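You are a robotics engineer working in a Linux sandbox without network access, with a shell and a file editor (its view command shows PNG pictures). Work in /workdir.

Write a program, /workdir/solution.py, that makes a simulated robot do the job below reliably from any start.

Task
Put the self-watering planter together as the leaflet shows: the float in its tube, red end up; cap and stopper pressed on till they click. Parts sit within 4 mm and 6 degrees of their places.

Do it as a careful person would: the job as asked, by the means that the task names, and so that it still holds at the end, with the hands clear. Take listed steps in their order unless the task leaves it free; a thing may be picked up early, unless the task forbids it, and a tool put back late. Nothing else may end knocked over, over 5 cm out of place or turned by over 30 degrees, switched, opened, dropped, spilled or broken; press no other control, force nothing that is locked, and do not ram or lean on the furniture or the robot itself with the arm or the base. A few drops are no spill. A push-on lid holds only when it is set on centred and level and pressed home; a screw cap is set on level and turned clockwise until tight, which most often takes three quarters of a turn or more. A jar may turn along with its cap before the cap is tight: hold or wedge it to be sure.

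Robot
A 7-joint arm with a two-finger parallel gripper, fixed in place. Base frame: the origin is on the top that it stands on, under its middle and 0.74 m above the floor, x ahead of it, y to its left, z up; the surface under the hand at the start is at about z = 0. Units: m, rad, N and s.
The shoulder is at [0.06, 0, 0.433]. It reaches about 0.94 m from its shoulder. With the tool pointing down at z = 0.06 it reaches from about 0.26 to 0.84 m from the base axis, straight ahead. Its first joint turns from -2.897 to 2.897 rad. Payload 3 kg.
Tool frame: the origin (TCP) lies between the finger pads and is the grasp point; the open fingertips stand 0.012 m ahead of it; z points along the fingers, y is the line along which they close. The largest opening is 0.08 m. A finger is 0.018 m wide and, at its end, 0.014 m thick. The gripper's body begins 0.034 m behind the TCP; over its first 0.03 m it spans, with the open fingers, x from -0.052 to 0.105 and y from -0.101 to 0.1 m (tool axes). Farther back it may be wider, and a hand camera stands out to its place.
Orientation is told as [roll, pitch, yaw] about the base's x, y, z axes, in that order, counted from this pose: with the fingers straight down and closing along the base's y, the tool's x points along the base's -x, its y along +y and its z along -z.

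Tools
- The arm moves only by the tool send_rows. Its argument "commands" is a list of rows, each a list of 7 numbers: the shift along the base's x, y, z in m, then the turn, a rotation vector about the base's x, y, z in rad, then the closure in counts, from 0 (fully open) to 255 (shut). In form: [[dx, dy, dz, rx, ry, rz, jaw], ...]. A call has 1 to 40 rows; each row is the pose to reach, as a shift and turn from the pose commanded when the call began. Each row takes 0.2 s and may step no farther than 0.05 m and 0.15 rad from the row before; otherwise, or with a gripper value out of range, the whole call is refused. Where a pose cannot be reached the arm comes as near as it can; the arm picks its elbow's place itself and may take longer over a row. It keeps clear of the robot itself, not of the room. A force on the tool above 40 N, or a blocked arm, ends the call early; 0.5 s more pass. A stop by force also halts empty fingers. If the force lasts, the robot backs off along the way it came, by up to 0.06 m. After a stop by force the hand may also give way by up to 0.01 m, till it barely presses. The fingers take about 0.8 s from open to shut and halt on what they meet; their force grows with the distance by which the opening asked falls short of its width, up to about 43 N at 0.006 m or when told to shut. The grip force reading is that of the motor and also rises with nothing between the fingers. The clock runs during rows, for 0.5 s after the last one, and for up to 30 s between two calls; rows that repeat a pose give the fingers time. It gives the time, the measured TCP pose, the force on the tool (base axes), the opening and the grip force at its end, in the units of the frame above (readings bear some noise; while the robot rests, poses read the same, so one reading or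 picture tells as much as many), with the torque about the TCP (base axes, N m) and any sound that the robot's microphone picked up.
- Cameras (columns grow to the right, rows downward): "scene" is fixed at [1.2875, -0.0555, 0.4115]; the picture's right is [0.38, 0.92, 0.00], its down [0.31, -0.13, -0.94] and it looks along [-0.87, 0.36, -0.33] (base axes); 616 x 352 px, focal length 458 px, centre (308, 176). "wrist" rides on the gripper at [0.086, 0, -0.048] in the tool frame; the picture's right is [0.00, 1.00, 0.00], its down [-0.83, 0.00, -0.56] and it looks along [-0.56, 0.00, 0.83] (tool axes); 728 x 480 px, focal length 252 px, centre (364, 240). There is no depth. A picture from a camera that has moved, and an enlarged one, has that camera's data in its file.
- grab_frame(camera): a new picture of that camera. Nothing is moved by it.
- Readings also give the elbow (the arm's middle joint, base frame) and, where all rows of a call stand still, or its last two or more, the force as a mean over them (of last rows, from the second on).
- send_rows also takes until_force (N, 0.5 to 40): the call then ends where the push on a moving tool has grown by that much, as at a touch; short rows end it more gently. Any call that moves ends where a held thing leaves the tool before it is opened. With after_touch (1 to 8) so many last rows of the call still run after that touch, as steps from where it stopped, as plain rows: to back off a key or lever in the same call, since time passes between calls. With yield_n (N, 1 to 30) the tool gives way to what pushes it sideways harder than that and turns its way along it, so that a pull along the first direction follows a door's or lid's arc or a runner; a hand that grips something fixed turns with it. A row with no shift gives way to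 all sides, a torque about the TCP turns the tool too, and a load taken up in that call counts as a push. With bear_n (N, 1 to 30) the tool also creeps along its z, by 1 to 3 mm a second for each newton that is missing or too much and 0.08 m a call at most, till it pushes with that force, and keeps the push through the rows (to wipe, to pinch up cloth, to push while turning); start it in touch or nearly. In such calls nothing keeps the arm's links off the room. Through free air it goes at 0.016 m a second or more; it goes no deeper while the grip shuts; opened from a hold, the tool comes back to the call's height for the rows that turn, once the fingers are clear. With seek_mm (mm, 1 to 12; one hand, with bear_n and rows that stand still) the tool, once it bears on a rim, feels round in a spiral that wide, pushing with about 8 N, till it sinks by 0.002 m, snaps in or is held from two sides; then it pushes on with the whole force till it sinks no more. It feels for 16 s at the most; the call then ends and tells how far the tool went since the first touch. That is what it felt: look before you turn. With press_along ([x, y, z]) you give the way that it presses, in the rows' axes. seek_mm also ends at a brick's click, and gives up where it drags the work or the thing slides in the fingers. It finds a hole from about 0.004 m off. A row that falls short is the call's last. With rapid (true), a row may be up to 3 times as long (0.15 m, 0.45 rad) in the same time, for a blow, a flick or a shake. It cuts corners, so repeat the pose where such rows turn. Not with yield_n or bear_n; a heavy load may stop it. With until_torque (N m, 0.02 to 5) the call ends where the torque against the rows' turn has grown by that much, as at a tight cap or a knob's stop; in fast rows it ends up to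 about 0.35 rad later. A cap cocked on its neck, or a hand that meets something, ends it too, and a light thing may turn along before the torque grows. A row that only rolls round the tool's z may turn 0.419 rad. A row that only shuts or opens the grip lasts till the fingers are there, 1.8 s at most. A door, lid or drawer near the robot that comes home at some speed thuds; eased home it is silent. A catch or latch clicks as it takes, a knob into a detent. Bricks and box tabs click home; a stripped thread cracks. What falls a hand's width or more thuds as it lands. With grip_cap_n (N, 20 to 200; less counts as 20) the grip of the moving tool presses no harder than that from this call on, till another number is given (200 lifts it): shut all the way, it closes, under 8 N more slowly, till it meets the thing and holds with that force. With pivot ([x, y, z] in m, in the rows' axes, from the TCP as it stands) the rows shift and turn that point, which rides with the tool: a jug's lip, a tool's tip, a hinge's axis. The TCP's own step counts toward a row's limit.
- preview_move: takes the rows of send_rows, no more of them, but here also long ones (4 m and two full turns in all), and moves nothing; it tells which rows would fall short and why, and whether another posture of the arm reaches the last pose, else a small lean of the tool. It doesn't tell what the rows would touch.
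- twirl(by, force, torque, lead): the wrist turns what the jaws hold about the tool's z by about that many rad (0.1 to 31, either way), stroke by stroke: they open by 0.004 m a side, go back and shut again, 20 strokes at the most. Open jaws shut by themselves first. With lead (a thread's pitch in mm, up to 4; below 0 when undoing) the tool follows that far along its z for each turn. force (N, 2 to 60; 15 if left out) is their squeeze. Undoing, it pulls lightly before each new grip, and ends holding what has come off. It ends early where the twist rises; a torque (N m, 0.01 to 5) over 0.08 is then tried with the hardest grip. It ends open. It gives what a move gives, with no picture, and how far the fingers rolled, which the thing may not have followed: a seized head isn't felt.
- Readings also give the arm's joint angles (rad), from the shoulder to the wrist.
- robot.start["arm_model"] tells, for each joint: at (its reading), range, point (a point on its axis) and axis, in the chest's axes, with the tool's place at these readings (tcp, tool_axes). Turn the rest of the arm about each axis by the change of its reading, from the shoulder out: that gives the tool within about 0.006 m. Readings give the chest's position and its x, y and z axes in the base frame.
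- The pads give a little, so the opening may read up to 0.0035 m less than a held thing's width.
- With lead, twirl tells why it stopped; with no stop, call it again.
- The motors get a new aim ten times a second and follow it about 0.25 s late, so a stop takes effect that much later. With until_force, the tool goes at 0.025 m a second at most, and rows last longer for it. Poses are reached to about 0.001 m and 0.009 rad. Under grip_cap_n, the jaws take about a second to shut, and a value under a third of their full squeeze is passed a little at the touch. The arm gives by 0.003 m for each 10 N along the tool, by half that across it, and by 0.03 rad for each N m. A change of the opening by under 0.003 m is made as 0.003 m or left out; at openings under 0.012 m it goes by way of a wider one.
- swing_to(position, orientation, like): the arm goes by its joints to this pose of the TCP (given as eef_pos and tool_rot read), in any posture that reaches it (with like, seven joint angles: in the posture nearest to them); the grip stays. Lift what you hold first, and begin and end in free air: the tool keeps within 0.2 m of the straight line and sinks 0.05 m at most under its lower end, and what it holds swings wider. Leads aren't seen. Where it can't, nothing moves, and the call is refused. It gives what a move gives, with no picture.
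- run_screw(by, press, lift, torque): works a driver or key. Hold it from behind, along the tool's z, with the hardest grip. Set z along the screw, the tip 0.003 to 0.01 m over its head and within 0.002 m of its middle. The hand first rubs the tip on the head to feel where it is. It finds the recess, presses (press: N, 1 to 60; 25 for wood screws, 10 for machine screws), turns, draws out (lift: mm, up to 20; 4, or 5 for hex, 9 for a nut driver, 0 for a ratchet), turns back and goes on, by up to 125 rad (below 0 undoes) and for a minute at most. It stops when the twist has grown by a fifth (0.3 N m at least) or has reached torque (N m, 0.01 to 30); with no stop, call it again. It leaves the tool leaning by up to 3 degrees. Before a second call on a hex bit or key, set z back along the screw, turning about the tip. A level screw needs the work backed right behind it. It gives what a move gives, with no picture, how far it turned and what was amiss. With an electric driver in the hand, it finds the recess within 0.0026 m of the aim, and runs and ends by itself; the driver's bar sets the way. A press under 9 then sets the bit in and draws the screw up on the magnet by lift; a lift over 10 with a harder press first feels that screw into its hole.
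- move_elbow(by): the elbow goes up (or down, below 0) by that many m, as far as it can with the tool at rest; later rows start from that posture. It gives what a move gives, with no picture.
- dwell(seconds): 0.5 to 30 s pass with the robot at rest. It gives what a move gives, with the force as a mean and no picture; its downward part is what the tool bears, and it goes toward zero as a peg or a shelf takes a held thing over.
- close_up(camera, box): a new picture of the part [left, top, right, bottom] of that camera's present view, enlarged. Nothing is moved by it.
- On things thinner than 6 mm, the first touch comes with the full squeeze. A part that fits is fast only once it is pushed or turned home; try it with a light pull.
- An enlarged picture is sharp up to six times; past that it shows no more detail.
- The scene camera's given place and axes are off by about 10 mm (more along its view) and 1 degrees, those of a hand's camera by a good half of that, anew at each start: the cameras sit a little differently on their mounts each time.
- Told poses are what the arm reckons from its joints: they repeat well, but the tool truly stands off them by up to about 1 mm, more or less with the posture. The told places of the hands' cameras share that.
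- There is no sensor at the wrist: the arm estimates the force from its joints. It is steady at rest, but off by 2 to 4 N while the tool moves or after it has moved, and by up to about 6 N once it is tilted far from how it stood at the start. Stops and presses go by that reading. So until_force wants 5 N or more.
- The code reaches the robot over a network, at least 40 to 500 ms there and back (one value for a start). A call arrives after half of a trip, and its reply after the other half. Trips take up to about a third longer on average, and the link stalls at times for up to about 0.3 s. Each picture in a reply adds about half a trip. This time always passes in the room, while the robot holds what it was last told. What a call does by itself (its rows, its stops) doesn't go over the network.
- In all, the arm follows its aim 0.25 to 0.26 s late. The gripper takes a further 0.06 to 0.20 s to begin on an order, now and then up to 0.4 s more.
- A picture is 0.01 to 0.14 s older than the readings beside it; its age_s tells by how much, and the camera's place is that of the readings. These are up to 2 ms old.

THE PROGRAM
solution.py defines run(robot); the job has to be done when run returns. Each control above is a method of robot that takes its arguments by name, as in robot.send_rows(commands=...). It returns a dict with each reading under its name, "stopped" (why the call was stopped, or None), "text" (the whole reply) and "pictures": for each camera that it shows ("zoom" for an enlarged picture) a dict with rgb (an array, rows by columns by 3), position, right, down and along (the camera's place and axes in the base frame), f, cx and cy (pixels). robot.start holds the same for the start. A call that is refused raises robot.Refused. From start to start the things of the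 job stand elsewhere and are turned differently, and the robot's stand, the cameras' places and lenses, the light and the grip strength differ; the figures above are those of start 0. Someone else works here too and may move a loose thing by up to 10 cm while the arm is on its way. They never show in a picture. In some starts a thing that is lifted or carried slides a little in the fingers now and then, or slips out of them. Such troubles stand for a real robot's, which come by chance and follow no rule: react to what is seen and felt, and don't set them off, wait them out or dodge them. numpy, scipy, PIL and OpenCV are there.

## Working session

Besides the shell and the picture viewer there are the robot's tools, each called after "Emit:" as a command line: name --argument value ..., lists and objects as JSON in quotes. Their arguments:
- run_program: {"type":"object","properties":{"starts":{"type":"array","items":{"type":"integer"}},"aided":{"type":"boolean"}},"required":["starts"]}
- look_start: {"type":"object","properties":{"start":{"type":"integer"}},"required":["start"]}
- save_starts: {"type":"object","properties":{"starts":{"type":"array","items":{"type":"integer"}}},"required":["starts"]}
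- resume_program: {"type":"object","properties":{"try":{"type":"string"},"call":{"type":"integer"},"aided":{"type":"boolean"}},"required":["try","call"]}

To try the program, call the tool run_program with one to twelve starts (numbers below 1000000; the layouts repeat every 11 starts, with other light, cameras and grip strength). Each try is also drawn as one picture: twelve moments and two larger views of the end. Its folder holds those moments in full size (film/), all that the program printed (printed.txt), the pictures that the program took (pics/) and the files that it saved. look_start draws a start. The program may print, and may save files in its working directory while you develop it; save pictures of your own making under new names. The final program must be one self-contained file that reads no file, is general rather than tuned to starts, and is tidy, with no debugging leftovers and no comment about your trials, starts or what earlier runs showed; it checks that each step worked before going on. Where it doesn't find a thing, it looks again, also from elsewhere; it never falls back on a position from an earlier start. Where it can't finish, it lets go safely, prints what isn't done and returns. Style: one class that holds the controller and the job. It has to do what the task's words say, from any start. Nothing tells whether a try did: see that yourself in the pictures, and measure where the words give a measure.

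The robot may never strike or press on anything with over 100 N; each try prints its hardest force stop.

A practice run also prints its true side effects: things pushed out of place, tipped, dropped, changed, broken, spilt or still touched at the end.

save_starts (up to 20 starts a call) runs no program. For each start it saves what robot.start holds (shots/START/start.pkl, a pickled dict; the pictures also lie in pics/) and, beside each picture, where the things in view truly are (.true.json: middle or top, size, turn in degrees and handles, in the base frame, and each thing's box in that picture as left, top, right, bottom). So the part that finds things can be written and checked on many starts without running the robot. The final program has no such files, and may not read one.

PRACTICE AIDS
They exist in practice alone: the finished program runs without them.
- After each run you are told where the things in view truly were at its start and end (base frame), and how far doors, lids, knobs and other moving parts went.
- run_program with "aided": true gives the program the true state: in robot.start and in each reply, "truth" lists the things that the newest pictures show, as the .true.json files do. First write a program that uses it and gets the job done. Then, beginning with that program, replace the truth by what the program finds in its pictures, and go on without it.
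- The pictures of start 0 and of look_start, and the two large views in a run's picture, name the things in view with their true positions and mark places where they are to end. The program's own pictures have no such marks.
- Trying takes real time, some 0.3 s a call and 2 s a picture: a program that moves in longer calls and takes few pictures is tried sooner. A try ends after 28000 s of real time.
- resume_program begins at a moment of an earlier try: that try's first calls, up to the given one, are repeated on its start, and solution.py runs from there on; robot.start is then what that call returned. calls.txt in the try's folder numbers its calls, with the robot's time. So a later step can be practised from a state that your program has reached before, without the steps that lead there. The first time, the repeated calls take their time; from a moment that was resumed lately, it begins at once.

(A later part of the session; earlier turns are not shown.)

```bash
cd /workdir; cut -c1-170 runs/012_start0/trace.txt | sed -n 1,200p
```

```text
   #1 t1 send_ [0.484 0.017 0.262] [-0.  0.  0.] gap 0.0801 F [0.0, 0.0, 0.0] q [ 0.1 -0.1 -0.   2.6 -0.   0.6  0. ]   
   #2 t2 send_ [0.484 0.016 0.33 ] [-0.  0.  0.] gap 0.0801 F [-0.3, -0.6, -3.5] q [ 0.1 -0.2 -0.   2.6 -0.   0.8  0. ]   
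   #5 t8 send_ [0.469 0.346 0.342] [ 0.78  0.4  -0.  ] gap 0.0801 F [-1.1, 1.5, -1.2] q [ 0.4  0.3  0.3  1.9 -0.1  1.4  0. ]   
   #7 t10 send_ [0.444 0.368 0.339] [ 0.78  0.41 -0.01] gap 0.0801 F [-0.6, 1.1, -0.7] q [ 0.5  0.3  0.3  1.9 -0.1  1.4  0.1]   stopped in row 3: the arm was blocked; the
study #8 1.7s [0.0, -1.3, -5.5, 'deck', 'stopper', 'cap', 'basket', 'basket', 'seedling', 'seedling']
   #10 t15 send_ [0.441 0.364 0.341] [ 0.78  0.41 -0.01] gap 0.0801 F [-0.4, 0.5, -2.0] q [ 0.5  0.3  0.3  1.9 -0.1  1.4  0.1]   stopped in row 4: the arm was blocked; th
   #12 t17 send_ [0.439 0.363 0.341] [ 0.78  0.42 -0.01] gap 0.0801 F [-0.9, 0.1, -1.6] q [ 0.5  0.3  0.3  1.9 -0.1  1.4  0.1]   stopped in row 4: the arm was blocked; th
   #14 t20 send_ [0.432 0.362 0.341] [ 0.8   0.42 -0.  ] gap 0.0801 F [0.9, 0.1, -0.7] q [ 0.5  0.3  0.3  1.9 -0.1  1.4  0. ]   stopped in row 4: the force on the tool pa
   #16 t22 send_ [0.424 0.362 0.341] [ 0.81  0.43 -0.01] gap 0.0801 F [0.8, -1.2, -0.3] q [ 0.5  0.3  0.3  1.9 -0.1  1.4  0. ]   stopped in row 3: the force on the tool p
   #18 t24 send_ [0.421 0.359 0.342] [ 0.81  0.44 -0.01] gap 0.0801 F [-0.8, 0.9, -0.7] q [ 0.5  0.3  0.3  1.9 -0.1  1.4  0. ]   stopped in row 3: the arm was blocked (fo
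   #20 t26 send_ [0.418 0.359 0.342] [ 0.81  0.45 -0.  ] gap 0.0801 F [-0.7, -0.1, -1.4] q [ 0.5  0.3  0.4  1.9 -0.1  1.4  0. ]   stopped in row 4: the arm was blocked; t
   #22 t30 send_ [0.132 0.331 0.342] [ 1.84  0.4  -0.  ] gap 0.0801 F [-0.4, 0.7, -1.3] q [ 0.8 -0.4  0.6  2.6  0.   1.2 -0.5]   
   #24 t32 send_ [0.093 0.321 0.342] [ 1.84  0.4  -0.  ] gap 0.0801 F [0.5, 0.2, -1.6] q [ 0.9 -0.4  0.7  2.6  0.1  1.2 -0.4]   
study #25 1.1s [-5.3, -6.0, -5.6, 'deck', 'stopper', 'cap', 'basket', 'basket', 'seedling', 'seedling']
   #27 t37 send_ [0.177 0.364 0.339] [1.59 0.33 0.  ] gap 0.0801 F [-0.4, 1.2, 0.5] q [ 0.7 -0.2  0.6  2.5  0.   1.2 -0.3]   stopped in row 6: the force on the tool passe
   #29 t39 send_ [0.178 0.364 0.339] [1.58 0.33 0.  ] gap 0.0801 F [-0.2, 1.2, -0.7] q [ 0.7 -0.2  0.6  2.5  0.   1.1 -0.3]   stopped in row 4: the arm was blocked; the c
   #31 t41 send_ [0.18  0.363 0.339] [1.58 0.33 0.  ] gap 0.0801 F [-0.5, 1.7, -1.6] q [ 0.7 -0.2  0.6  2.5  0.   1.1 -0.3]   stopped in row 4: the arm was blocked; the c
   #33 t43 send_ [0.184 0.364 0.338] [1.56 0.33 0.  ] gap 0.0801 F [1.1, 1.1, -2.1] q [ 0.7 -0.2  0.6  2.5  0.   1.1 -0.3]   stopped in row 4: the arm was blocked; the co
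   #35 t45 send_ [0.187 0.365 0.339] [1.56 0.32 0.  ] gap 0.0801 F [2.1, 0.9, -1.9] q [ 0.7 -0.2  0.6  2.5  0.   1.1 -0.3]   stopped in row 3: the arm was blocked; the co
   #37 t47 send_ [0.19  0.365 0.338] [1.55 0.32 0.  ] gap 0.0801 F [1.1, 0.7, -0.7] q [ 0.7 -0.2  0.6  2.5  0.   1.1 -0.3]   stopped in row 3: the arm was blocked; the co
   #39 t50 send_ [0.217 0.369 0.337] [1.52 0.31 0.  ] gap 0.0801 F [0.6, 2.3, 2.6] q [ 0.7 -0.2  0.6  2.5 -0.   1.1 -0.3]   stopped in row 5: the force on the tool passed
   #41 t52 send_ [0.217 0.369 0.337] [1.52 0.31 0.  ] gap 0.0801 F [0.8, -0.3, -0.7] q [ 0.6 -0.2  0.6  2.4 -0.   1.1 -0.3]   stopped in row 4: the arm was blocked; the c
   #43 t54 send_ [0.221 0.369 0.337] [1.51 0.31 0.  ] gap 0.0801 F [1.0, 0.8, -0.9] q [ 0.6 -0.2  0.5  2.4 -0.   1.1 -0.3]   stopped in row 3: the arm was blocked; the co
   #45 t56 send_ [0.218 0.364 0.338] [1.52 0.33 0.01] gap 0.0801 F [0.1, 0.2, -1.7] q [ 0.6 -0.2  0.5  2.4 -0.   1.2 -0.3]   stopped in row 2: the arm was blocked (hand o
   #47 t58 send_ [0.238 0.366 0.337] [1.43 0.3  0.01] gap 0.0801 F [-0.6, -0.1, -1.3] q [ 0.6 -0.1  0.5  2.4 -0.   1.1 -0.3]   stopped in row 4: the force on the tool pas
   #49 t60 send_ [0.238 0.365 0.338] [1.43 0.31 0.01] gap 0.0801 F [-0.8, 0.3, -1.5] q [ 0.6 -0.1  0.5  2.4 -0.   1.1 -0.3]   stopped in row 4: the arm was blocked; the c
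   #51 t63 send_ [0.238 0.36  0.339] [1.42 0.32 0.01] gap 0.0801 F [-1.0, 0.1, -2.9] q [ 0.6 -0.2  0.5  2.4 -0.   1.2 -0.3]   stopped in row 4: the arm was blocked (hand 
   #53 t65 send_ [0.239 0.357 0.34 ] [1.42 0.34 0.02] gap 0.0801 F [-0.4, 1.7, -2.7] q [ 0.6 -0.2  0.5  2.4 -0.   1.2 -0.3]   stopped in row 4: the arm was blocked (hand 
   #55 t67 send_ [0.239 0.354 0.341] [1.42 0.34 0.02] gap 0.0801 F [-1.3, 1.2, -0.8] q [ 0.6 -0.2  0.5  2.4 -0.   1.2 -0.3]   stopped in row 4: the arm was blocked (hand 
   #57 t72 send_ [0.495 0.263 0.323] [ 0.52  0.6  -0.  ] gap 0.0801 F [0.2, 0.9, -2.3] q [ 0.3  0.4  0.2  1.8 -0.1  1.6  0.1]   
   #59 t74 send_ [0.476 0.297 0.324] [ 0.52  0.6  -0.  ] gap 0.0801 F [-0.5, -0.1, -0.5] q [ 0.4  0.4  0.3  1.8 -0.   1.6  0.1]   
study #60 1.2s [-7.7, 2.2, 1.6, 'deck', 'stopper', 'cap', 'seedling', 'seedling']
   #62 t79 send_ [0.608 0.336 0.348] [ 0.52  0.2  -0.  ] gap 0.0801 F [-1.5, 1.9, -1.9] q [ 0.4  0.5  0.2  1.6 -0.1  1.3  0.1]   
   #64 t81 send_ [0.588 0.371 0.348] [ 0.52  0.2  -0.  ] gap 0.0801 F [-1.1, 0.3, -2.0] q [ 0.4  0.5  0.2  1.6 -0.1  1.3  0.1]   
study #65 1.1s [3.1, 4.5, 6.2, 'deck', 'seedling']
   #67 t85 send_ [0.582 0.372 0.347] [ 0.54  0.2  -0.  ] gap 0.0801 F [0.1, 0.2, -1.5] q [ 0.4  0.5  0.3  1.6 -0.1  1.3  0.1]   stopped in row 3: the arm was blocked; the
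   #69 t88 send_ [0.575 0.372 0.346] [0.55 0.21 0.  ] gap 0.0801 F [-1.8, 0.3, -1.6] q [ 0.4  0.5  0.3  1.6 -0.1  1.3  0.1]   stopped in row 3: the arm was blocked; the c
   #71 t90 send_ [0.555 0.372 0.343] [ 0.56  0.23 -0.  ] gap 0.0801 F [2.6, 1.0, 0.2] q [ 0.4  0.4  0.3  1.7 -0.1  1.3  0.1]   stopped in row 3: the arm was blocked (hand
   #73 t92 send_ [0.552 0.369 0.344] [ 0.56  0.24 -0.01] gap 0.0801 F [0.0, -0.1, -1.4] q [ 0.4  0.4  0.3  1.7 -0.1  1.3  0.1]   stopped in row 4: the arm was blocked; th
   #75 t94 send_ [0.546 0.371 0.344] [ 0.57  0.25 -0.  ] gap 0.0801 F [-0.8, -0.2, -2.0] q [ 0.4  0.4  0.3  1.7 -0.1  1.3  0.1]   stopped in row 3: the arm was blocked; t
   #77 t96 send_ [0.517 0.376 0.341] [0.65 0.27 0.  ] gap 0.0801 F [-0.5, 1.4, -2.5] q [ 0.4  0.4  0.3  1.8 -0.1  1.3  0.1]   stopped in row 4: the arm was blocked; the c
   #79 t98 send_ [0.492 0.377 0.341] [0.64 0.28 0.  ] gap 0.0801 F [-0.9, 1.6, -1.9] q [ 0.4  0.3  0.3  1.8 -0.1  1.3  0.1]   stopped in row 4: the force on the tool pass
   #81 t101 send_ [0.484 0.379 0.34 ] [0.67 0.31 0.  ] gap 0.0801 F [-1.9, -0.1, -1.4] q [ 0.4  0.3  0.3  1.8 -0.1  1.3  0.1]   stopped in row 3: the arm was blocked; the
   #83 t103 send_ [0.479 0.376 0.341] [0.67 0.32 0.  ] gap 0.0801 F [-0.8, 0.0, -2.6] q [ 0.4  0.3  0.3  1.8 -0.1  1.3  0.1]   stopped in row 4: the arm was blocked (hand
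   #85 t105 send_ [0.475 0.377 0.341] [0.66 0.33 0.  ] gap 0.0801 F [0.0, 1.5, -1.6] q [ 0.4  0.3  0.3  1.8 -0.1  1.3  0.1]   stopped in row 3: the arm was blocked; the c
   #87 t107 send_ [0.471 0.374 0.341] [ 0.66  0.35 -0.  ] gap 0.0801 F [0.4, 1.5, -1.0] q [ 0.4  0.3  0.3  1.8 -0.1  1.3  0.1]   stopped in row 4: the arm was blocked (fo
   #89 t109 send_ [0.47  0.373 0.341] [0.67 0.35 0.  ] gap 0.0801 F [0.8, 0.8, -1.5] q [ 0.4  0.3  0.3  1.8 -0.1  1.3  0.1]   stopped in row 4: the arm was blocked; the c
   #91 t112 send_ [0.467 0.37  0.341] [ 0.67  0.36 -0.01] gap 0.0801 F [0.6, 0.8, -1.0] q [ 0.4  0.3  0.3  1.8 -0.1  1.4  0.1]   stopped in row 4: the arm was blocked (fo
   #93 t114 send_ [0.466 0.368 0.341] [ 0.68  0.38 -0.01] gap 0.0801 F [-0.1, 0.0, -1.7] q [ 0.4  0.3  0.3  1.8 -0.1  1.4  0.1]   stopped in row 4: the arm was blocked; t
   #95 t116 send_ [0.465 0.366 0.341] [ 0.68  0.38 -0.01] gap 0.0801 F [-0.1, 0.9, -1.2] q [ 0.4  0.3  0.3  1.8 -0.1  1.4  0.1]   stopped in row 4: the arm was blocked (f
   #97 t118 send_ [0.459 0.373 0.34 ] [ 0.7   0.36 -0.01] gap 0.0801 F [0.0, 1.2, -1.6] q [ 0.4  0.3  0.3  1.9 -0.1  1.3  0.1]   stopped in row 3: the force on the tool p
   #99 t120 send_ [0.457 0.37  0.34 ] [ 0.7   0.38 -0.01] gap 0.0801 F [0.0, 1.0, -1.9] q [ 0.4  0.3  0.3  1.9 -0.1  1.4  0.1]   stopped in row 4: the arm was blocked (fo
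   #101 t122 send_ [0.456 0.367 0.34 ] [ 0.7   0.39 -0.01] gap 0.0801 F [0.8, 1.7, -1.3] q [ 0.4  0.3  0.3  1.9 -0.1  1.4  0.1]   stopped in row 4: the arm was blocked (f
   #103 t125 send_ [0.452 0.372 0.339] [ 0.72  0.38 -0.01] gap 0.0801 F [-0.4, 1.6, -1.1] q [ 0.5  0.3  0.3  1.9 -0.1  1.4  0.1]   stopped in row 4: the force on the tool
   #105 t127 send_ [0.453 0.37  0.339] [ 0.74  0.39 -0.01] gap 0.0801 F [-0.5, 1.6, -0.2] q [ 0.5  0.3  0.3  1.9 -0.1  1.4  0.1]   stopped in row 4: the arm was blocked (
   #107 t129 send_ [0.453 0.369 0.339] [ 0.73  0.4  -0.02] gap 0.0801 F [-0.7, 1.6, -1.0] q [ 0.5  0.3  0.3  1.9 -0.1  1.4  0.1]   stopped in row 4: the arm was blocked (
   #109 t131 send_ [0.449 0.373 0.338] [ 0.73  0.39 -0.02] gap 0.0801 F [-0.4, 0.5, -2.9] q [ 0.5  0.3  0.3  1.9 -0.1  1.4  0.1]   stopped in row 4: the arm was blocked (
   #111 t134 send_ [0.447 0.369 0.339] [ 0.73  0.41 -0.02] gap 0.0801 F [-0.1, 0.8, -1.6] q [ 0.5  0.3  0.3  1.9 -0.1  1.4  0.1]   stopped in row 3: the arm was blocked (
   #113 t136 send_ [0.447 0.368 0.339] [ 0.73  0.42 -0.02] gap 0.0801 F [-0.3, 1.5, -0.8] q [ 0.5  0.3  0.3  1.9 -0.1  1.4  0.1]   stopped in row 4: the arm was blocked (
   #115 t140 send_ [ 0.502 -0.001  0.343] [0.  0.4 0. ] gap 0.0801 F [-0.1, -0.7, -1.3] q [ 0.   0.  -0.   2.2  0.   1.3 -0. ]   
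   #117 t142 send_ [0.502 0.04  0.342] [ 0.   0.4 -0. ] gap 0.0801 F [0.0, 0.7, -2.3] q [0.1 0.  0.  2.2 0.  1.3 0.1]   
study #118 0.8s [-1.0, 1.3, 6.0, 'deck', 'seedling']
   #120 t148 send_ [0.289 0.375 0.342] [ 0.94  0.4  -0.01] gap 0.0801 F [-0.8, 0.8, -3.0] q [0.5 0.  0.5 2.2 0.  1.3 0.1]   stopped in row 14: the force on the tool passe
   #122 t150 send_ [0.285 0.376 0.341] [ 0.96  0.4  -0.01] gap 0.0801 F [0.1, 0.0, -2.2] q [0.5 0.  0.5 2.2 0.  1.3 0.1]   stopped in row 4: the force on the tool passed 
   #124 t152 send_ [0.284 0.376 0.341] [ 0.96  0.4  -0.01] gap 0.0801 F [-0.2, 0.4, -1.2] q [0.5 0.  0.5 2.2 0.  1.3 0.1]   stopped in row 4: the arm was blocked (forearm
   #126 t155 send_ [0.282 0.375 0.341] [ 0.97  0.41 -0.01] gap 0.0801 F [-0.1, -0.5, -1.8] q [0.5 0.  0.5 2.2 0.  1.3 0.1]   stopped in row 4: the arm was blocked (forear
   #128 t157 send_ [0.273 0.381 0.338] [ 0.99  0.43 -0.01] gap 0.0801 F [0.9, 0.4, -0.3] q [ 0.6  0.   0.5  2.2 -0.   1.3  0.1]   stopped in row 3: the force on the tool 
   #130 t159 send_ [0.272 0.377 0.339] [ 1.    0.44 -0.01] gap 0.0801 F [0.5, 0.3, -1.4] q [ 0.6  0.   0.5  2.2 -0.   1.3  0.1]   stopped in row 3: the arm was blocked (f
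   #132 t161 send_ [0.267 0.379 0.337] [ 1.02  0.45 -0.02] gap 0.0801 F [0.0, 0.3, -0.8] q [ 0.6  0.   0.5  2.2 -0.   1.3  0.1]   stopped in row 3: the force on the tool 
   #134 t163 send_ [0.266 0.375 0.338] [ 1.02  0.46 -0.02] gap 0.0801 F [0.7, 0.6, -2.2] q [ 0.6  0.   0.5  2.2 -0.   1.3  0.1]   stopped in row 2: the arm was blocked (f
   #136 t165 send_ [0.264 0.373 0.338] [ 1.01  0.47 -0.02] gap 0.0801 F [0.2, 0.2, -1.4] q [ 0.6  0.   0.5  2.2 -0.   1.3  0.1]   stopped in row 4: the arm was blocked (f
   #138 t168 send_ [0.257 0.372 0.338] [ 1.05  0.48 -0.02] gap 0.0801 F [-0.7, -1.4, -5.7] q [ 0.6  0.   0.5  2.2 -0.   1.4  0. ]   stopped in row 4: the arm was blocked 
   #140 t170 send_ [0.257 0.372 0.338] [ 1.04  0.49 -0.02] gap 0.0801 F [0.2, 0.6, -1.6] q [ 0.6  0.   0.5  2.2 -0.   1.4  0.1]   stopped in row 3: the arm was blocked; t
   #142 t172 send_ [0.256 0.371 0.338] [ 1.04  0.5  -0.02] gap 0.0801 F [0.3, 0.4, -1.1] q [ 0.6  0.   0.5  2.2 -0.   1.4  0.1]   stopped in row 2: the arm was blocked (f
   #144 t174 send_ [0.255 0.367 0.339] [ 1.04  0.52 -0.02] gap 0.0801 F [0.6, -0.2, -0.2] q [ 0.6  0.   0.5  2.2 -0.   1.4  0. ]   stopped in row 3: the arm was blocked (
   #146 t176 send_ [0.254 0.364 0.339] [ 1.04  0.52 -0.02] gap 0.0801 F [-0.5, -0.4, -0.6] q [ 0.6  0.   0.5  2.2 -0.   1.4  0. ]   stopped in row 2: the arm was blocked 
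   #148 t178 send_ [0.254 0.361 0.34 ] [ 1.04  0.54 -0.02] gap 0.0801 F [-1.1, 0.8, -0.9] q [ 0.6  0.   0.5  2.2 -0.   1.4  0. ]   stopped in row 3: the arm was blocked; 
   #150 t184 send_ [ 0.634 -0.     0.34 ] [ 0.  0. -0.] gap 0.0801 F [-0.2, 1.7, -1.0] q [ 0.   0.2 -0.   2.1 -0.   0.9 -0. ]   
   #152 t186 send_ [0.634 0.04  0.34 ] [ 0.  0. -0.] gap 0.0801 F [-0.6, 0.3, -3.1] q [ 0.1  0.2  0.   2.1 -0.   0.9  0.1]   
study #153 1.0s [-0.9, -0.3, 6.9, 'deck']
   #155 t192 send_ [ 0.437 -0.23   0.343] [-0.52  0.4   0.  ] gap 0.0801 F [1.1, 0.3, -1.4] q [-0.3  0.  -0.3  2.2 -0.   1.3 -0. ]   
   #157 t194 send_ [ 0.457 -0.196  0.342] [-0.52  0.4  -0.  ] gap 0.0801 F [-0.7, -0.1, -1.7] q [-0.2  0.  -0.2  2.2  0.   1.3  0. ]   
study #158 0.8s [-0.9, -0.3, 6.9, 'deck']
   #160 t201 send_ [0.469 0.367 0.344] [0.65 0.3  0.  ] gap 0.0801 F [0.9, -0.3, -0.9] q [ 0.4  0.3  0.3  1.9 -0.1  1.3  0.1]   stopped in row 20: the arm was blocked; th
   #162 t204 send_ [0.469 0.364 0.345] [0.66 0.31 0.  ] gap 0.0801 F [-1.1, 0.8, -2.0] q [ 0.4  0.3  0.3  1.9 -0.1  1.3  0.1]   stopped in row 4: the arm was blocked; the
   #164 t206 send_ [0.467 0.365 0.344] [ 0.65  0.31 -0.  ] gap 0.0801 F [-0.2, 0.9, -2.6] q [ 0.4  0.3  0.3  1.9 -0.1  1.3  0.1]   stopped in row 4: the arm was blocked (
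   #166 t208 send_ [0.465 0.364 0.345] [ 0.64  0.32 -0.  ] gap 0.0801 F [-0.6, 0.6, -1.4] q [ 0.4  0.3  0.3  1.9 -0.1  1.3  0.1]   stopped in row 4: the arm was blocked; 
   #168 t211 send_ [0.435 0.389 0.337] [0.71 0.31 0.01] gap 0.0801 F [0.6, 0.3, -0.4] q [ 0.4  0.3  0.4  1.9 -0.1  1.3  0.1]   stopped in row 4: the force on the tool pas
   #170 t213 send_ [0.433 0.389 0.337] [0.72 0.32 0.01] gap 0.0801 F [-0.6, 1.1, -1.2] q [ 0.4  0.3  0.4  1.9 -0.1  1.3  0.1]   stopped in row 4: the arm was blocked; the
   #172 t215 send_ [0.431 0.385 0.337] [0.72 0.33 0.  ] gap 0.0801 F [-0.7, 1.0, -0.5] q [ 0.4  0.3  0.4  1.9 -0.1  1.3  0.1]   stopped in row 3: the arm was blocked (for
   #174 t217 send_ [0.429 0.382 0.337] [0.72 0.35 0.  ] gap 0.0801 F [-0.5, 0.9, -1.2] q [ 0.4  0.3  0.4  1.9 -0.1  1.3  0.1]   stopped in row 4: the arm was blocked (for
   #176 t219 send_ [0.427 0.379 0.337] [ 0.72  0.36 -0.  ] gap 0.0801 F [-0.9, 1.1, -2.0] q [ 0.4  0.3  0.4  1.9 -0.1  1.3  0.1]   stopped in row 3: the arm was blocked (
   #178 t222 send_ [0.425 0.377 0.337] [ 0.72  0.38 -0.  ] gap 0.0801 F [0.8, 0.4, -1.7] q [ 0.4  0.3  0.4  1.9 -0.1  1.3  0.1]   stopped in row 4: the arm was blocked (f
   #180 t224 send_ [0.421 0.379 0.337] [ 0.72  0.38 -0.  ] gap 0.0801 F [0.9, 1.0, -0.6] q [ 0.5  0.3  0.4  1.9 -0.1  1.3  0.1]   stopped in row 4: the force on the tool 
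   #182 t226 send_ [0.42  0.376 0.337] [ 0.72  0.39 -0.01] gap 0.0801 F [0.3, 1.0, -1.3] q [ 0.5  0.3  0.4  1.9 -0.1  1.3  0.1]   stopped in row 4: the arm was blocked (f
   #184 t229 send_ [0.417 0.375 0.338] [ 0.72  0.4  -0.01] gap 0.0801 F [-1.0, 0.9, -2.4] q [ 0.2  0.3  0.6  1.9 -0.1  1.4  0.2]   stopped in row 4: the arm was blocked; 
   #186 t231 send_ [0.417 0.375 0.338] [ 0.72  0.4  -0.01] gap 0.0801 F [-2.2, 0.8, -1.7] q [ 0.3  0.3  0.5  1.9 -0.1  1.4  0.2]   stopped in row 1: the arm was blocked; 
   #188 t233 send_ [0.418 0.374 0.338] [ 0.72  0.4  -0.01] gap 0.0801 F [-2.3, 0.9, -1.8] q [ 0.4  0.3  0.5  1.9 -0.1  1.3  0.2]   stopped in row 1: the arm was blocked (
   #190 t236 send_ [0.408 0.378 0.335] [ 0.74  0.41 -0.  ] gap 0.0801 F [-1.2, 0.3, -0.9] q [ 0.4  0.3  0.5  2.  -0.1  1.4  0.2]   stopped in row 3: the arm was blocked; 
   #192 t238 send_ [0.41  0.376 0.335] [ 0.74  0.41 -0.  ] gap 0.0801 F [-2.0, 1.5, -1.2] q [ 0.4  0.3  0.4  2.  -0.1  1.3  0.1]   stopped in row 1: the arm was blocked (
   #194 t240 send_ [0.398 0.381 0.332] [ 0.74  0.42 -0.01] gap 0.0801 F [-0.4, 0.3, -0.9] q [ 0.5  0.3  0.4  2.  -0.1  1.4  0.2]   stopped in row 3: the force on the tool
   #196 t242 send_ [0.385 0.384 0.329] [ 0.76  0.44 -0.  ] gap 0.0801 F [0.0, 0.2, -0.8] q [ 0.5  0.3  0.4  2.  -0.1  1.4  0.1]   stopped in row 3: the force on the tool 
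   #198 t244 send_ [0.386 0.384 0.328] [ 0.76  0.44 -0.  ] gap 0.0801 F [0.3, -0.4, -0.2] q [ 0.5  0.3  0.3  2.  -0.   1.4  0.1]   stopped in row 1: the arm was blocked (
   #200 t246 send_ [0.382 0.386 0.327] [ 0.76  0.44 -0.  ] gap 0.0801 F [-1.6, -0.2, -0.5] q [ 0.5  0.3  0.3  2.  -0.   1.4  0.1]   stopped in row 3: the arm was blocked;
   #202 t248 send_ [0.382 0.385 0.326] [ 0.76  0.44 -0.  ] gap 0.0801 F [-0.7, -0.6, -0.6] q [ 0.6  0.3  0.3  2.  -0.   1.4  0.1]   stopped in row 1: the arm was blocked;
   #204 t250 send_ [0.379 0.386 0.326] [ 0.76  0.44 -0.  ] gap 0.0801 F [-0.1, -0.8, -2.0] q [ 0.6  0.2  0.3  2.  -0.   1.4  0.1]   stopped in row 3: the arm was blocked;
   #206 t253 send_ [0.38  0.384 0.325] [ 0.76  0.44 -0.  ] gap 0.0801 F [0.1, -0.3, -2.2] q [0.7 0.2 0.1 2.  0.  1.4 0.1]   stopped in row 1: the arm was blocked (forearm
   #208 t255 send_ [0.378 0.38  0.326] [ 0.76  0.47 -0.01] gap 0.0801 F [0.1, 0.4, -1.7] q [0.7 0.2 0.1 2.  0.  1.4 0.1]   stopped in row 2: the arm was blocked (forearm 
   #210 t257 send_ [0.377 0.375 0.327] [ 0.76  0.48 -0.01] gap 0.0801 F [0.6, 0.5, -1.7] q [0.7 0.2 0.1 2.  0.  1.4 0.1]   stopped in row 2: the arm was blocked (forearm 
   #212 t259 send_ [0.375 0.372 0.329] [ 0.76  0.5  -0.02] gap 0.0801 F [0.6, 0.2, -2.7] q [0.7 0.2 0.1 2.  0.  1.4 0.1]   stopped in row 2: the arm was blocked (forearm 
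   #214 t261 send_ [0.373 0.368 0.329] [ 0.76  0.51 -0.02] gap 0.0801 F [0.9, 0.7, -2.0] q [0.7 0.2 0.1 2.  0.  1.4 0.1]   stopped in row 2: the arm was blocked (forearm 
   #216 t263 send_ [0.372 0.365 0.33 ] [ 0.76  0.52 -0.02] gap 0.0801 F [0.1, -1.0, -2.6] q [ 0.7  0.2  0.1  2.  -0.   1.4  0.1]   stopped in row 2: the arm was blocked (
   #218 t265 send_ [0.37  0.361 0.331] [ 0.76  0.54 -0.03] gap 0.0801 F [-0.7, -0.2, -2.4] q [ 0.7  0.2  0.1  2.  -0.   1.5  0.1]   stopped in row 2: the arm was blocked 
   #220 t267 send_ [0.369 0.357 0.333] [ 0.76  0.56 -0.04] gap 0.0801 F [-0.6, -0.2, -1.9] q [ 0.7  0.2  0.1  2.  -0.   1.5  0.1]   stopped in row 3: the arm was blocked 
   #222 t269 send_ [0.367 0.353 0.334] [ 0.76  0.58 -0.04] gap 0.0801 F [-1.0, -0.3, -1.7] q [ 0.7  0.2  0.1  2.  -0.   1.5  0.1]   stopped in row 3: the arm was blocked 
   #224 t271 send_ [0.366 0.349 0.335] [ 0.76  0.6  -0.05] gap 0.0801 F [-0.6, 2.6, -0.6] q [ 0.7  0.2  0.1  2.  -0.   1.5  0.1]   stopped in row 3: the arm was blocked (
   #226 t273 send_ [0.366 0.345 0.337] [ 0.75  0.6  -0.05] gap 0.0801 F [0.2, -0.4, -1.3] q [ 0.7  0.2  0.1  2.  -0.   1.5  0.1]   stopped in row 4: the arm was blocked (
   #228 t275 send_ [0.365 0.342 0.338] [ 0.75  0.62 -0.06] gap 0.0801 F [-0.5, -0.2, 0.3] q [ 0.7  0.2  0.1  2.  -0.   1.5  0.1]   stopped in row 3: the arm was blocked (
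   #230 t277 send_ [0.363 0.338 0.34 ] [ 0.75  0.64 -0.06] gap 0.0801 F [-1.0, -0.1, -0.7] q [ 0.7  0.2  0.1  2.  -0.   1.6  0.1]   stopped in row 3: the arm was blocked 
   #232 t280 send_ [0.363 0.335 0.341] [ 0.74  0.64 -0.07] gap 0.0801 F [-0.9, 0.1, -2.4] q [ 0.7  0.2  0.1  2.  -0.   1.6  0.1]   stopped in row 4: the arm was blocked; 
   #234 t287 send_ [ 0.248 -0.399  0.343] [-1.3  0.4  0. ] gap 0.0801 F [-0.4, 1.2, -0.3] q [-0.4  0.  -0.8  2.2  0.1  1.3  0.1]   
   #236 t289 send_ [ 0.287 -0.388  0.343] [-1.3  0.4 -0. ] gap 0.0801 F [-1.0, 0.0, -1.0] q [-0.3  0.1 -0.8  2.2  0.1  1.3  0.2]   
study #237 1.0s [-0.9, -0.3, 6.9, 'deck']
   #239 t298 send_ [0.518 0.358 0.341] [ 0.23  0.41 -0.01] gap 0.0801 F [0.7, 1.2, -0.8] q [0.6 0.4 0.  1.7 0.1 1.4 0.3]   stopped in row 26: the arm was blocked; the com
   #241 t300 send_ [0.518 0.357 0.342] [ 0.22  0.41 -0.01] gap 0.0801 F [0.9, 1.0, -1.3] q [0.6 0.4 0.  1.7 0.1 1.4 0.3]   stopped in row 4: the arm was blocked (forearm 
   #243 t302 send_ [0.517 0.358 0.341] [ 0.21  0.41 -0.01] gap 0.0801 F [0.7, 0.0, 0.2] q [0.6 0.4 0.  1.7 0.1 1.4 0.4]   stopped in row 4: the arm was blocked; the comma
   #245 t305 send_ [0.515 0.359 0.341] [ 0.21  0.42 -0.01] gap 0.0801 F [0.4, -0.9, -0.2] q [0.6 0.4 0.  1.7 0.1 1.4 0.4]   stopped in row 4: the arm was blocked; the com
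   #247 t307 send_ [0.499 0.374 0.332] [ 0.2   0.44 -0.03] gap 0.0801 F [-1.4, 0.3, -3.8] q [0.6 0.4 0.  1.7 0.2 1.4 0.4]   stopped in row 4: the arm was blocked; the com
   #249 t309 send_ [0.496 0.371 0.333] [ 0.18  0.46 -0.04] gap 0.0801 F [0.3, 0.5, -2.0] q [0.6 0.4 0.  1.7 0.2 1.4 0.4]   stopped in row 4: the arm was blocked (forearm 
   #251 t311 send_ [0.484 0.38  0.328] [ 0.17  0.47 -0.05] gap 0.0801 F [0.0, -2.3, -3.0] q [0.6 0.4 0.  1.7 0.2 1.4 0.4]   stopped in row 4: the arm was blocked; the com
   #253 t314 send_ [0.484 0.38  0.328] [ 0.17  0.47 -0.05] gap 0.0801 F [-0.4, -0.1, -0.5] q [0.6 0.4 0.  1.7 0.2 1.4 0.4]   stopped in row 3: the arm was blocked (forear
   #255 t316 send_ [0.482 0.377 0.328] [ 0.17  0.48 -0.07] gap 0.0801 F [0.0, -0.3, -0.7] q [0.6 0.4 0.  1.7 0.2 1.5 0.4]   stopped in row 3: the arm was blocked (forearm
   #257 t318 send_ [0.481 0.378 0.328] [ 0.18  0.48 -0.06] gap 0.0801 F [0.7, 0.5, -0.4] q [0.6 0.4 0.  1.7 0.1 1.5 0.4]   stopped in row 3: the arm was blocked; the comm
   #259 t320 send_ [0.477 0.379 0.327] [ 0.19  0.47 -0.07] gap 0.0801 F [0.0, -0.3, -0.9] q [0.6 0.4 0.  1.7 0.1 1.4 0.4]   stopped in row 3: the force on the tool passed
   #261 t322 send_ [0.469 0.383 0.325] [ 0.23  0.46 -0.06] gap 0.0801 F [-0.8, 0.5, -1.8] q [0.7 0.4 0.1 1.7 0.1 1.4 0.4]   stopped in row 3: the force on the tool passed
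   #263 t324 send_ [0.468 0.379 0.326] [ 0.22  0.47 -0.08] gap 0.0801 F [0.0, -0.4, -1.7] q [0.7 0.4 0.1 1.7 0.1 1.4 0.4]   stopped in row 2: the arm was blocked (forearm
   #265 t326 send_ [0.465 0.375 0.327] [ 0.22  0.49 -0.09] gap 0.0801 F [0.2, 0.9, -1.5] q [0.6 0.4 0.1 1.7 0.1 1.5 0.4]   stopped in row 3: the arm was blocked (forearm 
   #267 t328 send_ [0.464 0.372 0.327] [ 0.22  0.5  -0.1 ] gap 0.0801 F [-0.5, 1.9, -1.1] q [0.6 0.4 0.1 1.7 0.1 1.5 0.4]   stopped in row 2: the arm was blocked (forearm
   #269 t330 send_ [0.461 0.368 0.328] [ 0.22  0.52 -0.12] gap 0.0801 F [-0.7, 2.0, -1.7] q [0.6 0.4 0.1 1.7 0.1 1.5 0.4]   stopped in row 3: the arm was blocked (forearm
   #271 t332 send_ [0.459 0.366 0.329] [ 0.21  0.53 -0.13] gap 0.0801 F [-0.6, 1.2, -0.8] q [0.6 0.4 0.1 1.7 0.1 1.5 0.4]   stopped in row 2: the arm was blocked (forearm
   #273 t341 send_ [ 0.03  -0.508  0.324] [-1.57  0.6   0.  ] gap 0.0801 F [-0.7, 0.5, -1.4] q [-0.9  0.5 -0.9  1.8  0.3  1.6 -0.3]   
   #275 t343 send_ [ 0.07  -0.508  0.324] [-1.57  0.6   0.  ] gap 0.0801 F [-1.0, 0.3, -0.3] q [-0.8  0.5 -0.9  1.8  0.3  1.6 -0.2]   
study #276 1.2s [-0.9, -0.3, 6.9, 'deck']
   #278 t349 send_ [-0.18  -0.367  0.342] [-1.83  0.4   0.  ] gap 0.0801 F [-0.9, 0.7, -1.2] q [-0.8  0.  -1.3  2.3 -0.1  1.3 -0.2]   
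   #280 t351 send_ [-0.141 -0.378  0.343] [-1.83  0.4   0.  ] gap 0.0801 F [-1.2, 1.3, -1.5] q [-0.8 -0.1 -1.2  2.3 -0.1  1.3 -0.1]   
study #281 0.9s [-0.9, -0.3, 6.9, 'deck']
   #283 t358 send_ [ 0.352 -0.573  0.348] [-1.04  0.2   0.  ] gap 0.0801 F [-0.3, 1.1, -1.9] q [-0.6  0.6 -0.7  1.6  0.3  1.3 -0.3]   
   #285 t360 send_ [ 0.386 -0.553  0.349] [-1.04  0.2   0.  ] gap 0.0801 F [-1.4, 0.2, -0.5] q [-0.5  0.6 -0.7  1.6  0.3  1.3 -0.2]   
study #286 1.0s [-0.9, -0.3, 6.9, 'deck']
   #288 t366 send_ [ 0.008 -0.641  0.349] [-1.56  0.2   0.  ] gap 0.0801 F [-0.1, 1.3, -2.2] q [-1.   0.6 -0.8  1.6  0.4  1.4 -0.3]   
   #290 t369 send_ [ 0.049 -0.641  0.348] [-1.56  0.2   0.  ] gap 0.0801 F [-1.6, 1.1, -1.2] q [-0.9  0.6 -0.8  1.6  0.4  1.4 -0.3]   
study #291 0.9s [-0.9, -0.3, 6.9, 'deck']
   #293 t375 send_ [-0.323 -0.588  0.343] [-1.57  0.4   0.  ] gap 0.0801 F [-2.2, 1.0, -0.7] q [-1.7  1.  -0.8  0.9  0.4  1.7 -0.7]   
   #295 t377 send_ [-0.282 -0.588  0.343] [-1.57  0.4   0.  ] gap 0.0801 F [-1.0, -0.6, -2.1] q [-1.6  0.9 -0.8  1.1  0.4  1.7 -0.7]   
study #296 1.1s [-0.9, -0.3, 6.9, 'deck']
   #298 t392 send_ [ 0.748 -0.01   0.343] [1.23 0.4  0.  ] gap 0.0801 F [-0.9, -0.7, -0.5] q [ 0.2  0.6 -0.2  1.4 -0.3  1.3 -1.1]   
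   #299 t396 send_ [0.692 0.295 0.202] [1.84 0.4  0.  ] gap 0.0801 F [-1.0, 0.1, -1.4] q [ 0.5  0.8 -0.   1.5 -0.5  1.  -1.1]   
study #300 0.9s [-1.6, -2.4, 7.2, 'deck']
   #302 t402 send_ [0.65  0.22  0.203] [-2.88  0.4   0.  ] gap 0.0801 F [-1.7, 1.2, -0.5] q [ 0.   0.5  0.3  2.1 -0.8  0.2 -2.4]   
study #303 0.9s [-0.7, -2.1, 7.0, 'deck']
survey #303 38.3s 
   trough@[0.443 0.281 0.035] err[ 0.5 -1.4  0. ] dyaw-0.4 tilt0.0/0
   None
   stopper@[0.835 0.234 0.021] err[ 0.2 -1.2 -0. ] tilt0.0/0
   cap@[0.77  0.234 0.016] err[ 0.4 -1.   0. ] tilt0.0/0
   float@[0.706 0.234 0.053] err[ 0.6 -1.1  0. ] tilt0.0/0
   board@[0.737 0.279 0.018] err[ 1.7 -1.3  0. ] dyaw-0.0 tilt0.0/0
   tube@[0.645 0.234 0.061] err[ 0.1 -0.9  0. ] tilt0.0/0
   basket@[0.635 0.314 0.032] err[ 0.4 -0.9  0. ] tilt0.0/0
   basket@[0.707 0.314 0.032] err[ 0.5 -0.7 -0.1] tilt0.0/0
   seedling@[0.776 0.314 0.056] err[ 0.9 -0.8 -0. ] dyaw-0.3 tilt0.0/0
   seedling@[0.839 0.314 0.056] err[ 1.1 -0.7 -0. ] dyaw-0.8 tilt0.0/0
   #305 t411 send_ [0.382 0.28  0.243] [-3.14  0.4   0.  ] gap 0.0801 F [-0.5, -1.0, -1.8] q [ 0.4 -0.   0.3  2.7 -1.1  0.3 -1.4]   
   #307 t413 send_ [0.382 0.28  0.243] [-3.14  0.4   0.  ] gap 0.0801 F [-0.6, -0.9, -1.8] q [ 0.4 -0.   0.3  2.7 -1.1  0.3 -1.4]   
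   #308 t414 send_ [0.382 0.28  0.33 ] [-3.14  0.4   0.  ] gap 0.0801 F [-1.7, 1.4, -1.6] q [ 0.5 -0.3  0.2  2.8 -0.5  0.4 -1.9]   
   #311 t422 send_ [0.469 0.345 0.343] [ 0.78  0.4  -0.  ] gap 0.0801 F [0.4, 0.7, -1.2] q [ 0.4  0.3  0.3  1.9 -0.1  1.4 -0. ]   
   #313 t424 send_ [0.451 0.363 0.342] [ 0.78  0.4  -0.  ] gap 0.0801 F [0.2, -1.0, -0.4] q [ 0.5  0.3  0.3  1.9 -0.1  1.4  0. ]   stopped in row 3: the arm was blocked; 
study #314 0.8s [2.8, -4.4, 5.2]
   #316 t428 send_ [0.428 0.363 0.342] [0.82 0.4  0.  ] gap 0.0801 F [-0.4, 0.0, 0.1] q [ 0.5  0.3  0.3  1.9 -0.1  1.4  0. ]   stopped in row 4: the force on the tool pas
   #318 t430 send_ [0.413 0.363 0.342] [0.83 0.41 0.  ] gap 0.0801 F [-1.3, 1.5, -0.9] q [ 0.5  0.2  0.3  2.  -0.1  1.4  0. ]   stopped in row 4: the force on the tool pa
   #320 t434 send_ [0.144 0.332 0.342] [1.57 0.4  0.  ] gap 0.0801 F [0.1, 2.0, -1.2] q [ 0.8 -0.3  0.6  2.6  0.1  1.2 -0.3]   
   #322 t437 send_ [0.104 0.331 0.342] [1.57 0.4  0.  ] gap 0.0801 F [1.5, 0.3, -1.9] q [ 0.8 -0.3  0.6  2.6  0.1  1.3 -0.3]   
study #323 0.3s [4.8, -4.2, 7.6]
   #325 t440 send_ [0.138 0.347 0.342] [1.49 0.37 0.  ] gap 0.0801 F [-0.3, 0.1, -2.8] q [ 0.8 -0.3  0.6  2.5  0.1  1.2 -0.2]   stopped in row 4: the force on the tool pa
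   #327 t442 send_ [0.145 0.348 0.342] [1.47 0.37 0.  ] gap 0.0801 F [0.3, 0.3, -2.4] q [ 0.8 -0.3  0.6  2.5  0.1  1.2 -0.2]   stopped in row 3: the arm was blocked; the 
   #329 t445 send_ [0.17  0.356 0.341] [ 1.44  0.36 -0.  ] gap 0.0801 F [-0.7, 0.5, -1.4] q [ 0.7 -0.2  0.6  2.5  0.1  1.2 -0.2]   stopped in row 3: the force on the tool
   #331 t447 send_ [0.179 0.36  0.34 ] [ 1.4   0.35 -0.  ] gap 0.0801 F [0.0, 3.1, -1.1] q [ 0.7 -0.2  0.6  2.5  0.1  1.2 -0.2]   stopped in row 3: the arm was blocked; t
   #333 t449 send_ [0.177 0.354 0.341] [1.41 0.37 0.  ] gap 0.0801 F [0.4, 3.0, -0.5] q [ 0.7 -0.2  0.6  2.5  0.1  1.2 -0.2]   stopped in row 3: the arm was blocked (hand
   #335 t451 send_ [0.175 0.349 0.343] [1.41 0.38 0.01] gap 0.0801 F [0.3, 2.0, -1.4] q [ 0.7 -0.2  0.6  2.5  0.1  1.2 -0.2]   stopped in row 3: the arm was blocked (hand
   #337 t453 send_ [0.179 0.35  0.342] [1.4  0.38 0.  ] gap 0.0801 F [-0.2, 0.7, -2.5] q [ 0.7 -0.2  0.6  2.5  0.1  1.2 -0.2]   stopped in row 3: the arm was blocked; the
   #339 t455 send_ [0.186 0.35  0.341] [1.38 0.37 0.  ] gap 0.0801 F [-1.4, 1.0, -2.3] q [ 0.7 -0.2  0.6  2.5  0.1  1.2 -0.2]   stopped in row 3: the arm was blocked; the
   #341 t457 send_ [0.222 0.356 0.34 ] [1.35 0.35 0.  ] gap 0.0801 F [-0.3, -0.9, -2.1] q [ 0.6 -0.2  0.5  2.4  0.   1.2 -0.2]   stopped in row 4: the force on the tool p
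   #343 t459 send_ [0.22  0.357 0.34 ] [ 1.34  0.34 -0.  ] gap 0.0801 F [0.7, 0.0, -1.7] q [ 0.6 -0.2  0.5  2.4  0.   1.2 -0.2]   stopped in row 3: the arm was blocked; t
   #345 t462 send_ [0.217 0.352 0.341] [1.34 0.36 0.  ] gap 0.0801 F [1.1, 0.0, -2.3] q [ 0.6 -0.2  0.5  2.4  0.   1.2 -0.2]   stopped in row 3: the arm was blocked (hand
   #347 t464 send_ [0.215 0.348 0.343] [1.34 0.38 0.01] gap 0.0801 F [0.8, -0.1, -2.2] q [ 0.6 -0.2  0.5  2.4  0.   1.2 -0.2]   stopped in row 4: the arm was blocked (han
   #349 t466 send_ [0.22  0.349 0.343] [1.35 0.38 0.01] gap 0.0801 F [1.6, 0.6, -1.3] q [ 0.6 -0.2  0.5  2.4  0.   1.2 -0.2]   stopped in row 3: the arm was blocked; the 
   #351 t469 send_ [0.236 0.353 0.342] [1.38 0.38 0.01] gap 0.0801 F [0.6, 0.6, -2.0] q [ 0.6 -0.1  0.5  2.4 -0.   1.2 -0.2]   stopped in row 3: the force on the tool pas
   #353 t471 send_ [0.249 0.356 0.342] [1.39 0.39 0.01] gap 0.0801 F [0.1, 1.3, -2.4] q [ 0.6 -0.1  0.5  2.4 -0.   1.2 -0.3]   stopped in row 3: the force on the tool pas
   #355 t476 send_ [0.68  0.328 0.186] [ 1.83  0.6  -0.  ] gap 0.0801 F [0.5, 0.0, -0.5] q [ 0.5  0.9  0.2  1.3 -0.8  1.3 -0.8]   
study #356 0.3s [-1.1, -8.1, 6.7]
```

View /workdir/runs/012_start0/film.png

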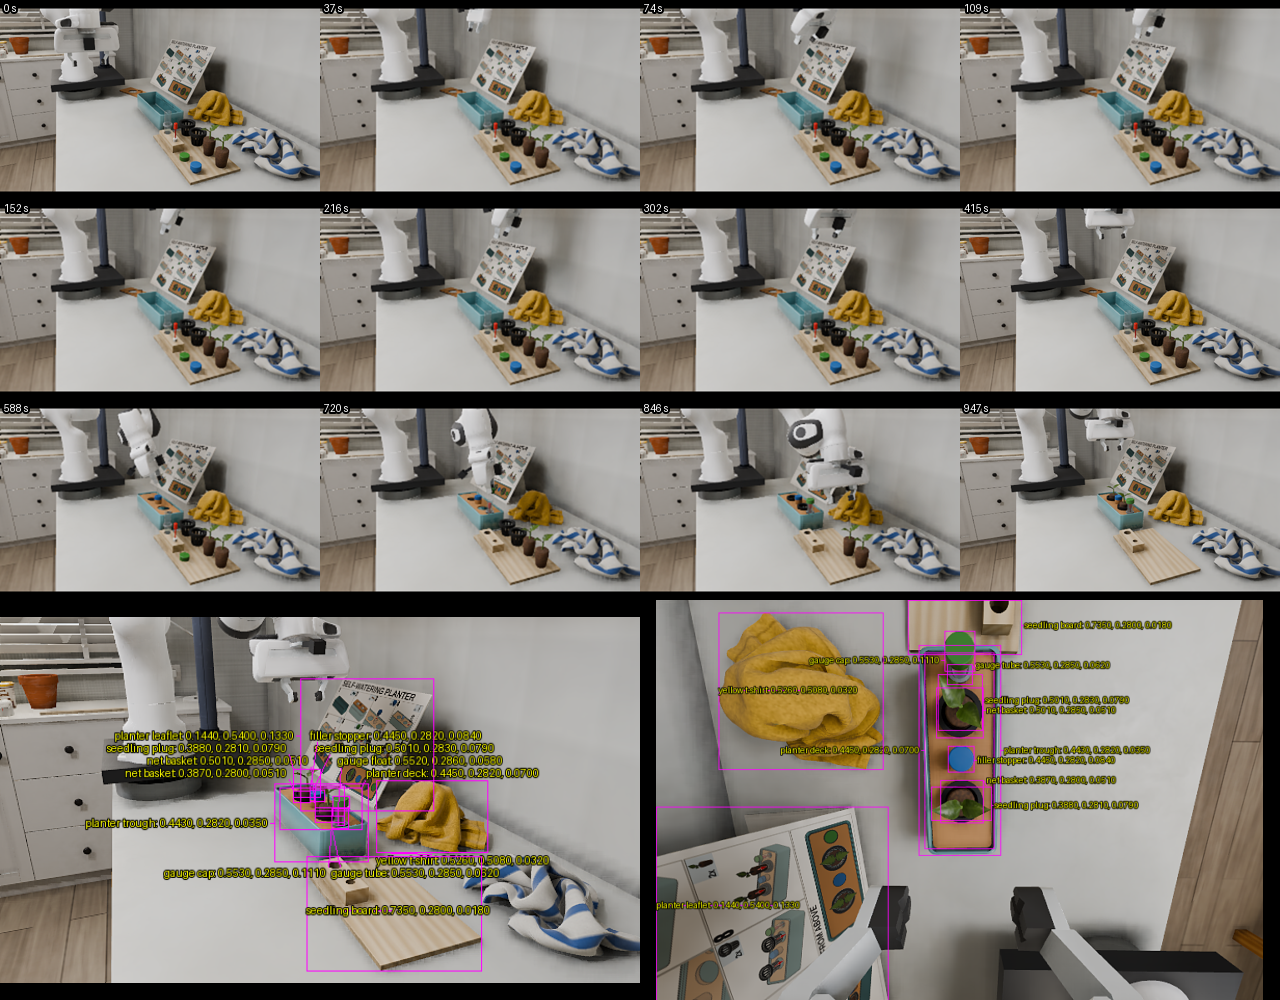

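```bash
cd /workdir; grep -o "stopped in row.*" runs/012_start0/trace.txt | sed 's/row [0-9]*//' | sort | uniq -c | sort -rn | head -20; head -c 1500 runs/012_start0/calls.txt; cat runs/012_start0/printed.txt | head -20
```

```text
     50 stopped in : the arm was blocked (forearm on something outside); the commanded pose i
     47 stopped in : the arm was blocked; the commanded pose is now the measured one
     24 stopped in : the force on the tool passed its limit at 40 N (the readings are from af
     11 stopped in : the arm was blocked (hand on something outside); the commanded pose is n
      6 stopped in : the force on the tool changed by as much as was asked; the commanded pos
      3 stopped in : the force on the tool changed by as much as was asked; the commanded po
      1 stopped in : the force on the tool passed its limit at 40 N (the readings are from a
1 1.0 s send_rows
2 2.5 s send_rows
3 3.0 s grab_frame
4 4.0 s preview_move
5 7.9 s send_rows
6 8.4 s grab_frame
7 10.3 s send_rows
8 10.8 s grab_frame
9 13.4 s preview_move
10 15.1 s send_rows
11 15.6 s preview_move
12 17.3 s send_rows
13 17.9 s preview_move
14 19.5 s send_rows
15 20.0 s preview_move
16 21.5 s send_rows
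17 22.1 s preview_move
18 23.6 s send_rows
19 24.2 s preview_move
20 25.8 s send_rows
21 26.4 s preview_move
22 30.0 s send_rows
23 30.5 s grab_frame
24 32.1 s send_rows
25 32.6 s grab_frame
26 34.6 s preview_move
27 36.7 s send_rows
28 37.2 s preview_move
29 38.9 s send_rows
30 39.4 s preview_move
31 41.0 s send_rows
32 41.5 s preview_move
33 43.3 s send_rows
34 43.8 s preview_move
35 45.3 s send_rows
36 45.9 s preview_move
37 47.4 s send_rows
38 47.9 s preview_move
39 49.7 s send_rows
40 50.2 s preview_move
41 51.9 s send_rows
42 52.5 s preview_move
43 53.9 s send_rows
44 54.4 s preview_move
45 55.9 s send_rows
46 56.5 s preview_move
47 58.1 s send_rows
48 58.7 s preview_move
49 60.3 s send_rows
50 61.0 s preview_move
51 62.6 s send_rows
52 63.2 s preview_move
53 64.8 s send_rows
54 65.3 s preview_move
55 67.2 s send_rows
56 67.7 s preview_move
57 71.5 s send_rows
58 72.0 s grab_frame
59 73.8 s send_rows
60 74.3 s grab_frame
61 76.4 s preview_move
62 78.8 s send_rows
63 79.5 s grab_frame
64 81.3 s send_rows
65 81.8 s grab_frame
66 83.9 s preview_move
67 85.4 s send_rows
68 86.0 s preview_move
69 87.5 s send_rows
70 88.0 s preview_move
71 89.6 s send_rows
72
```

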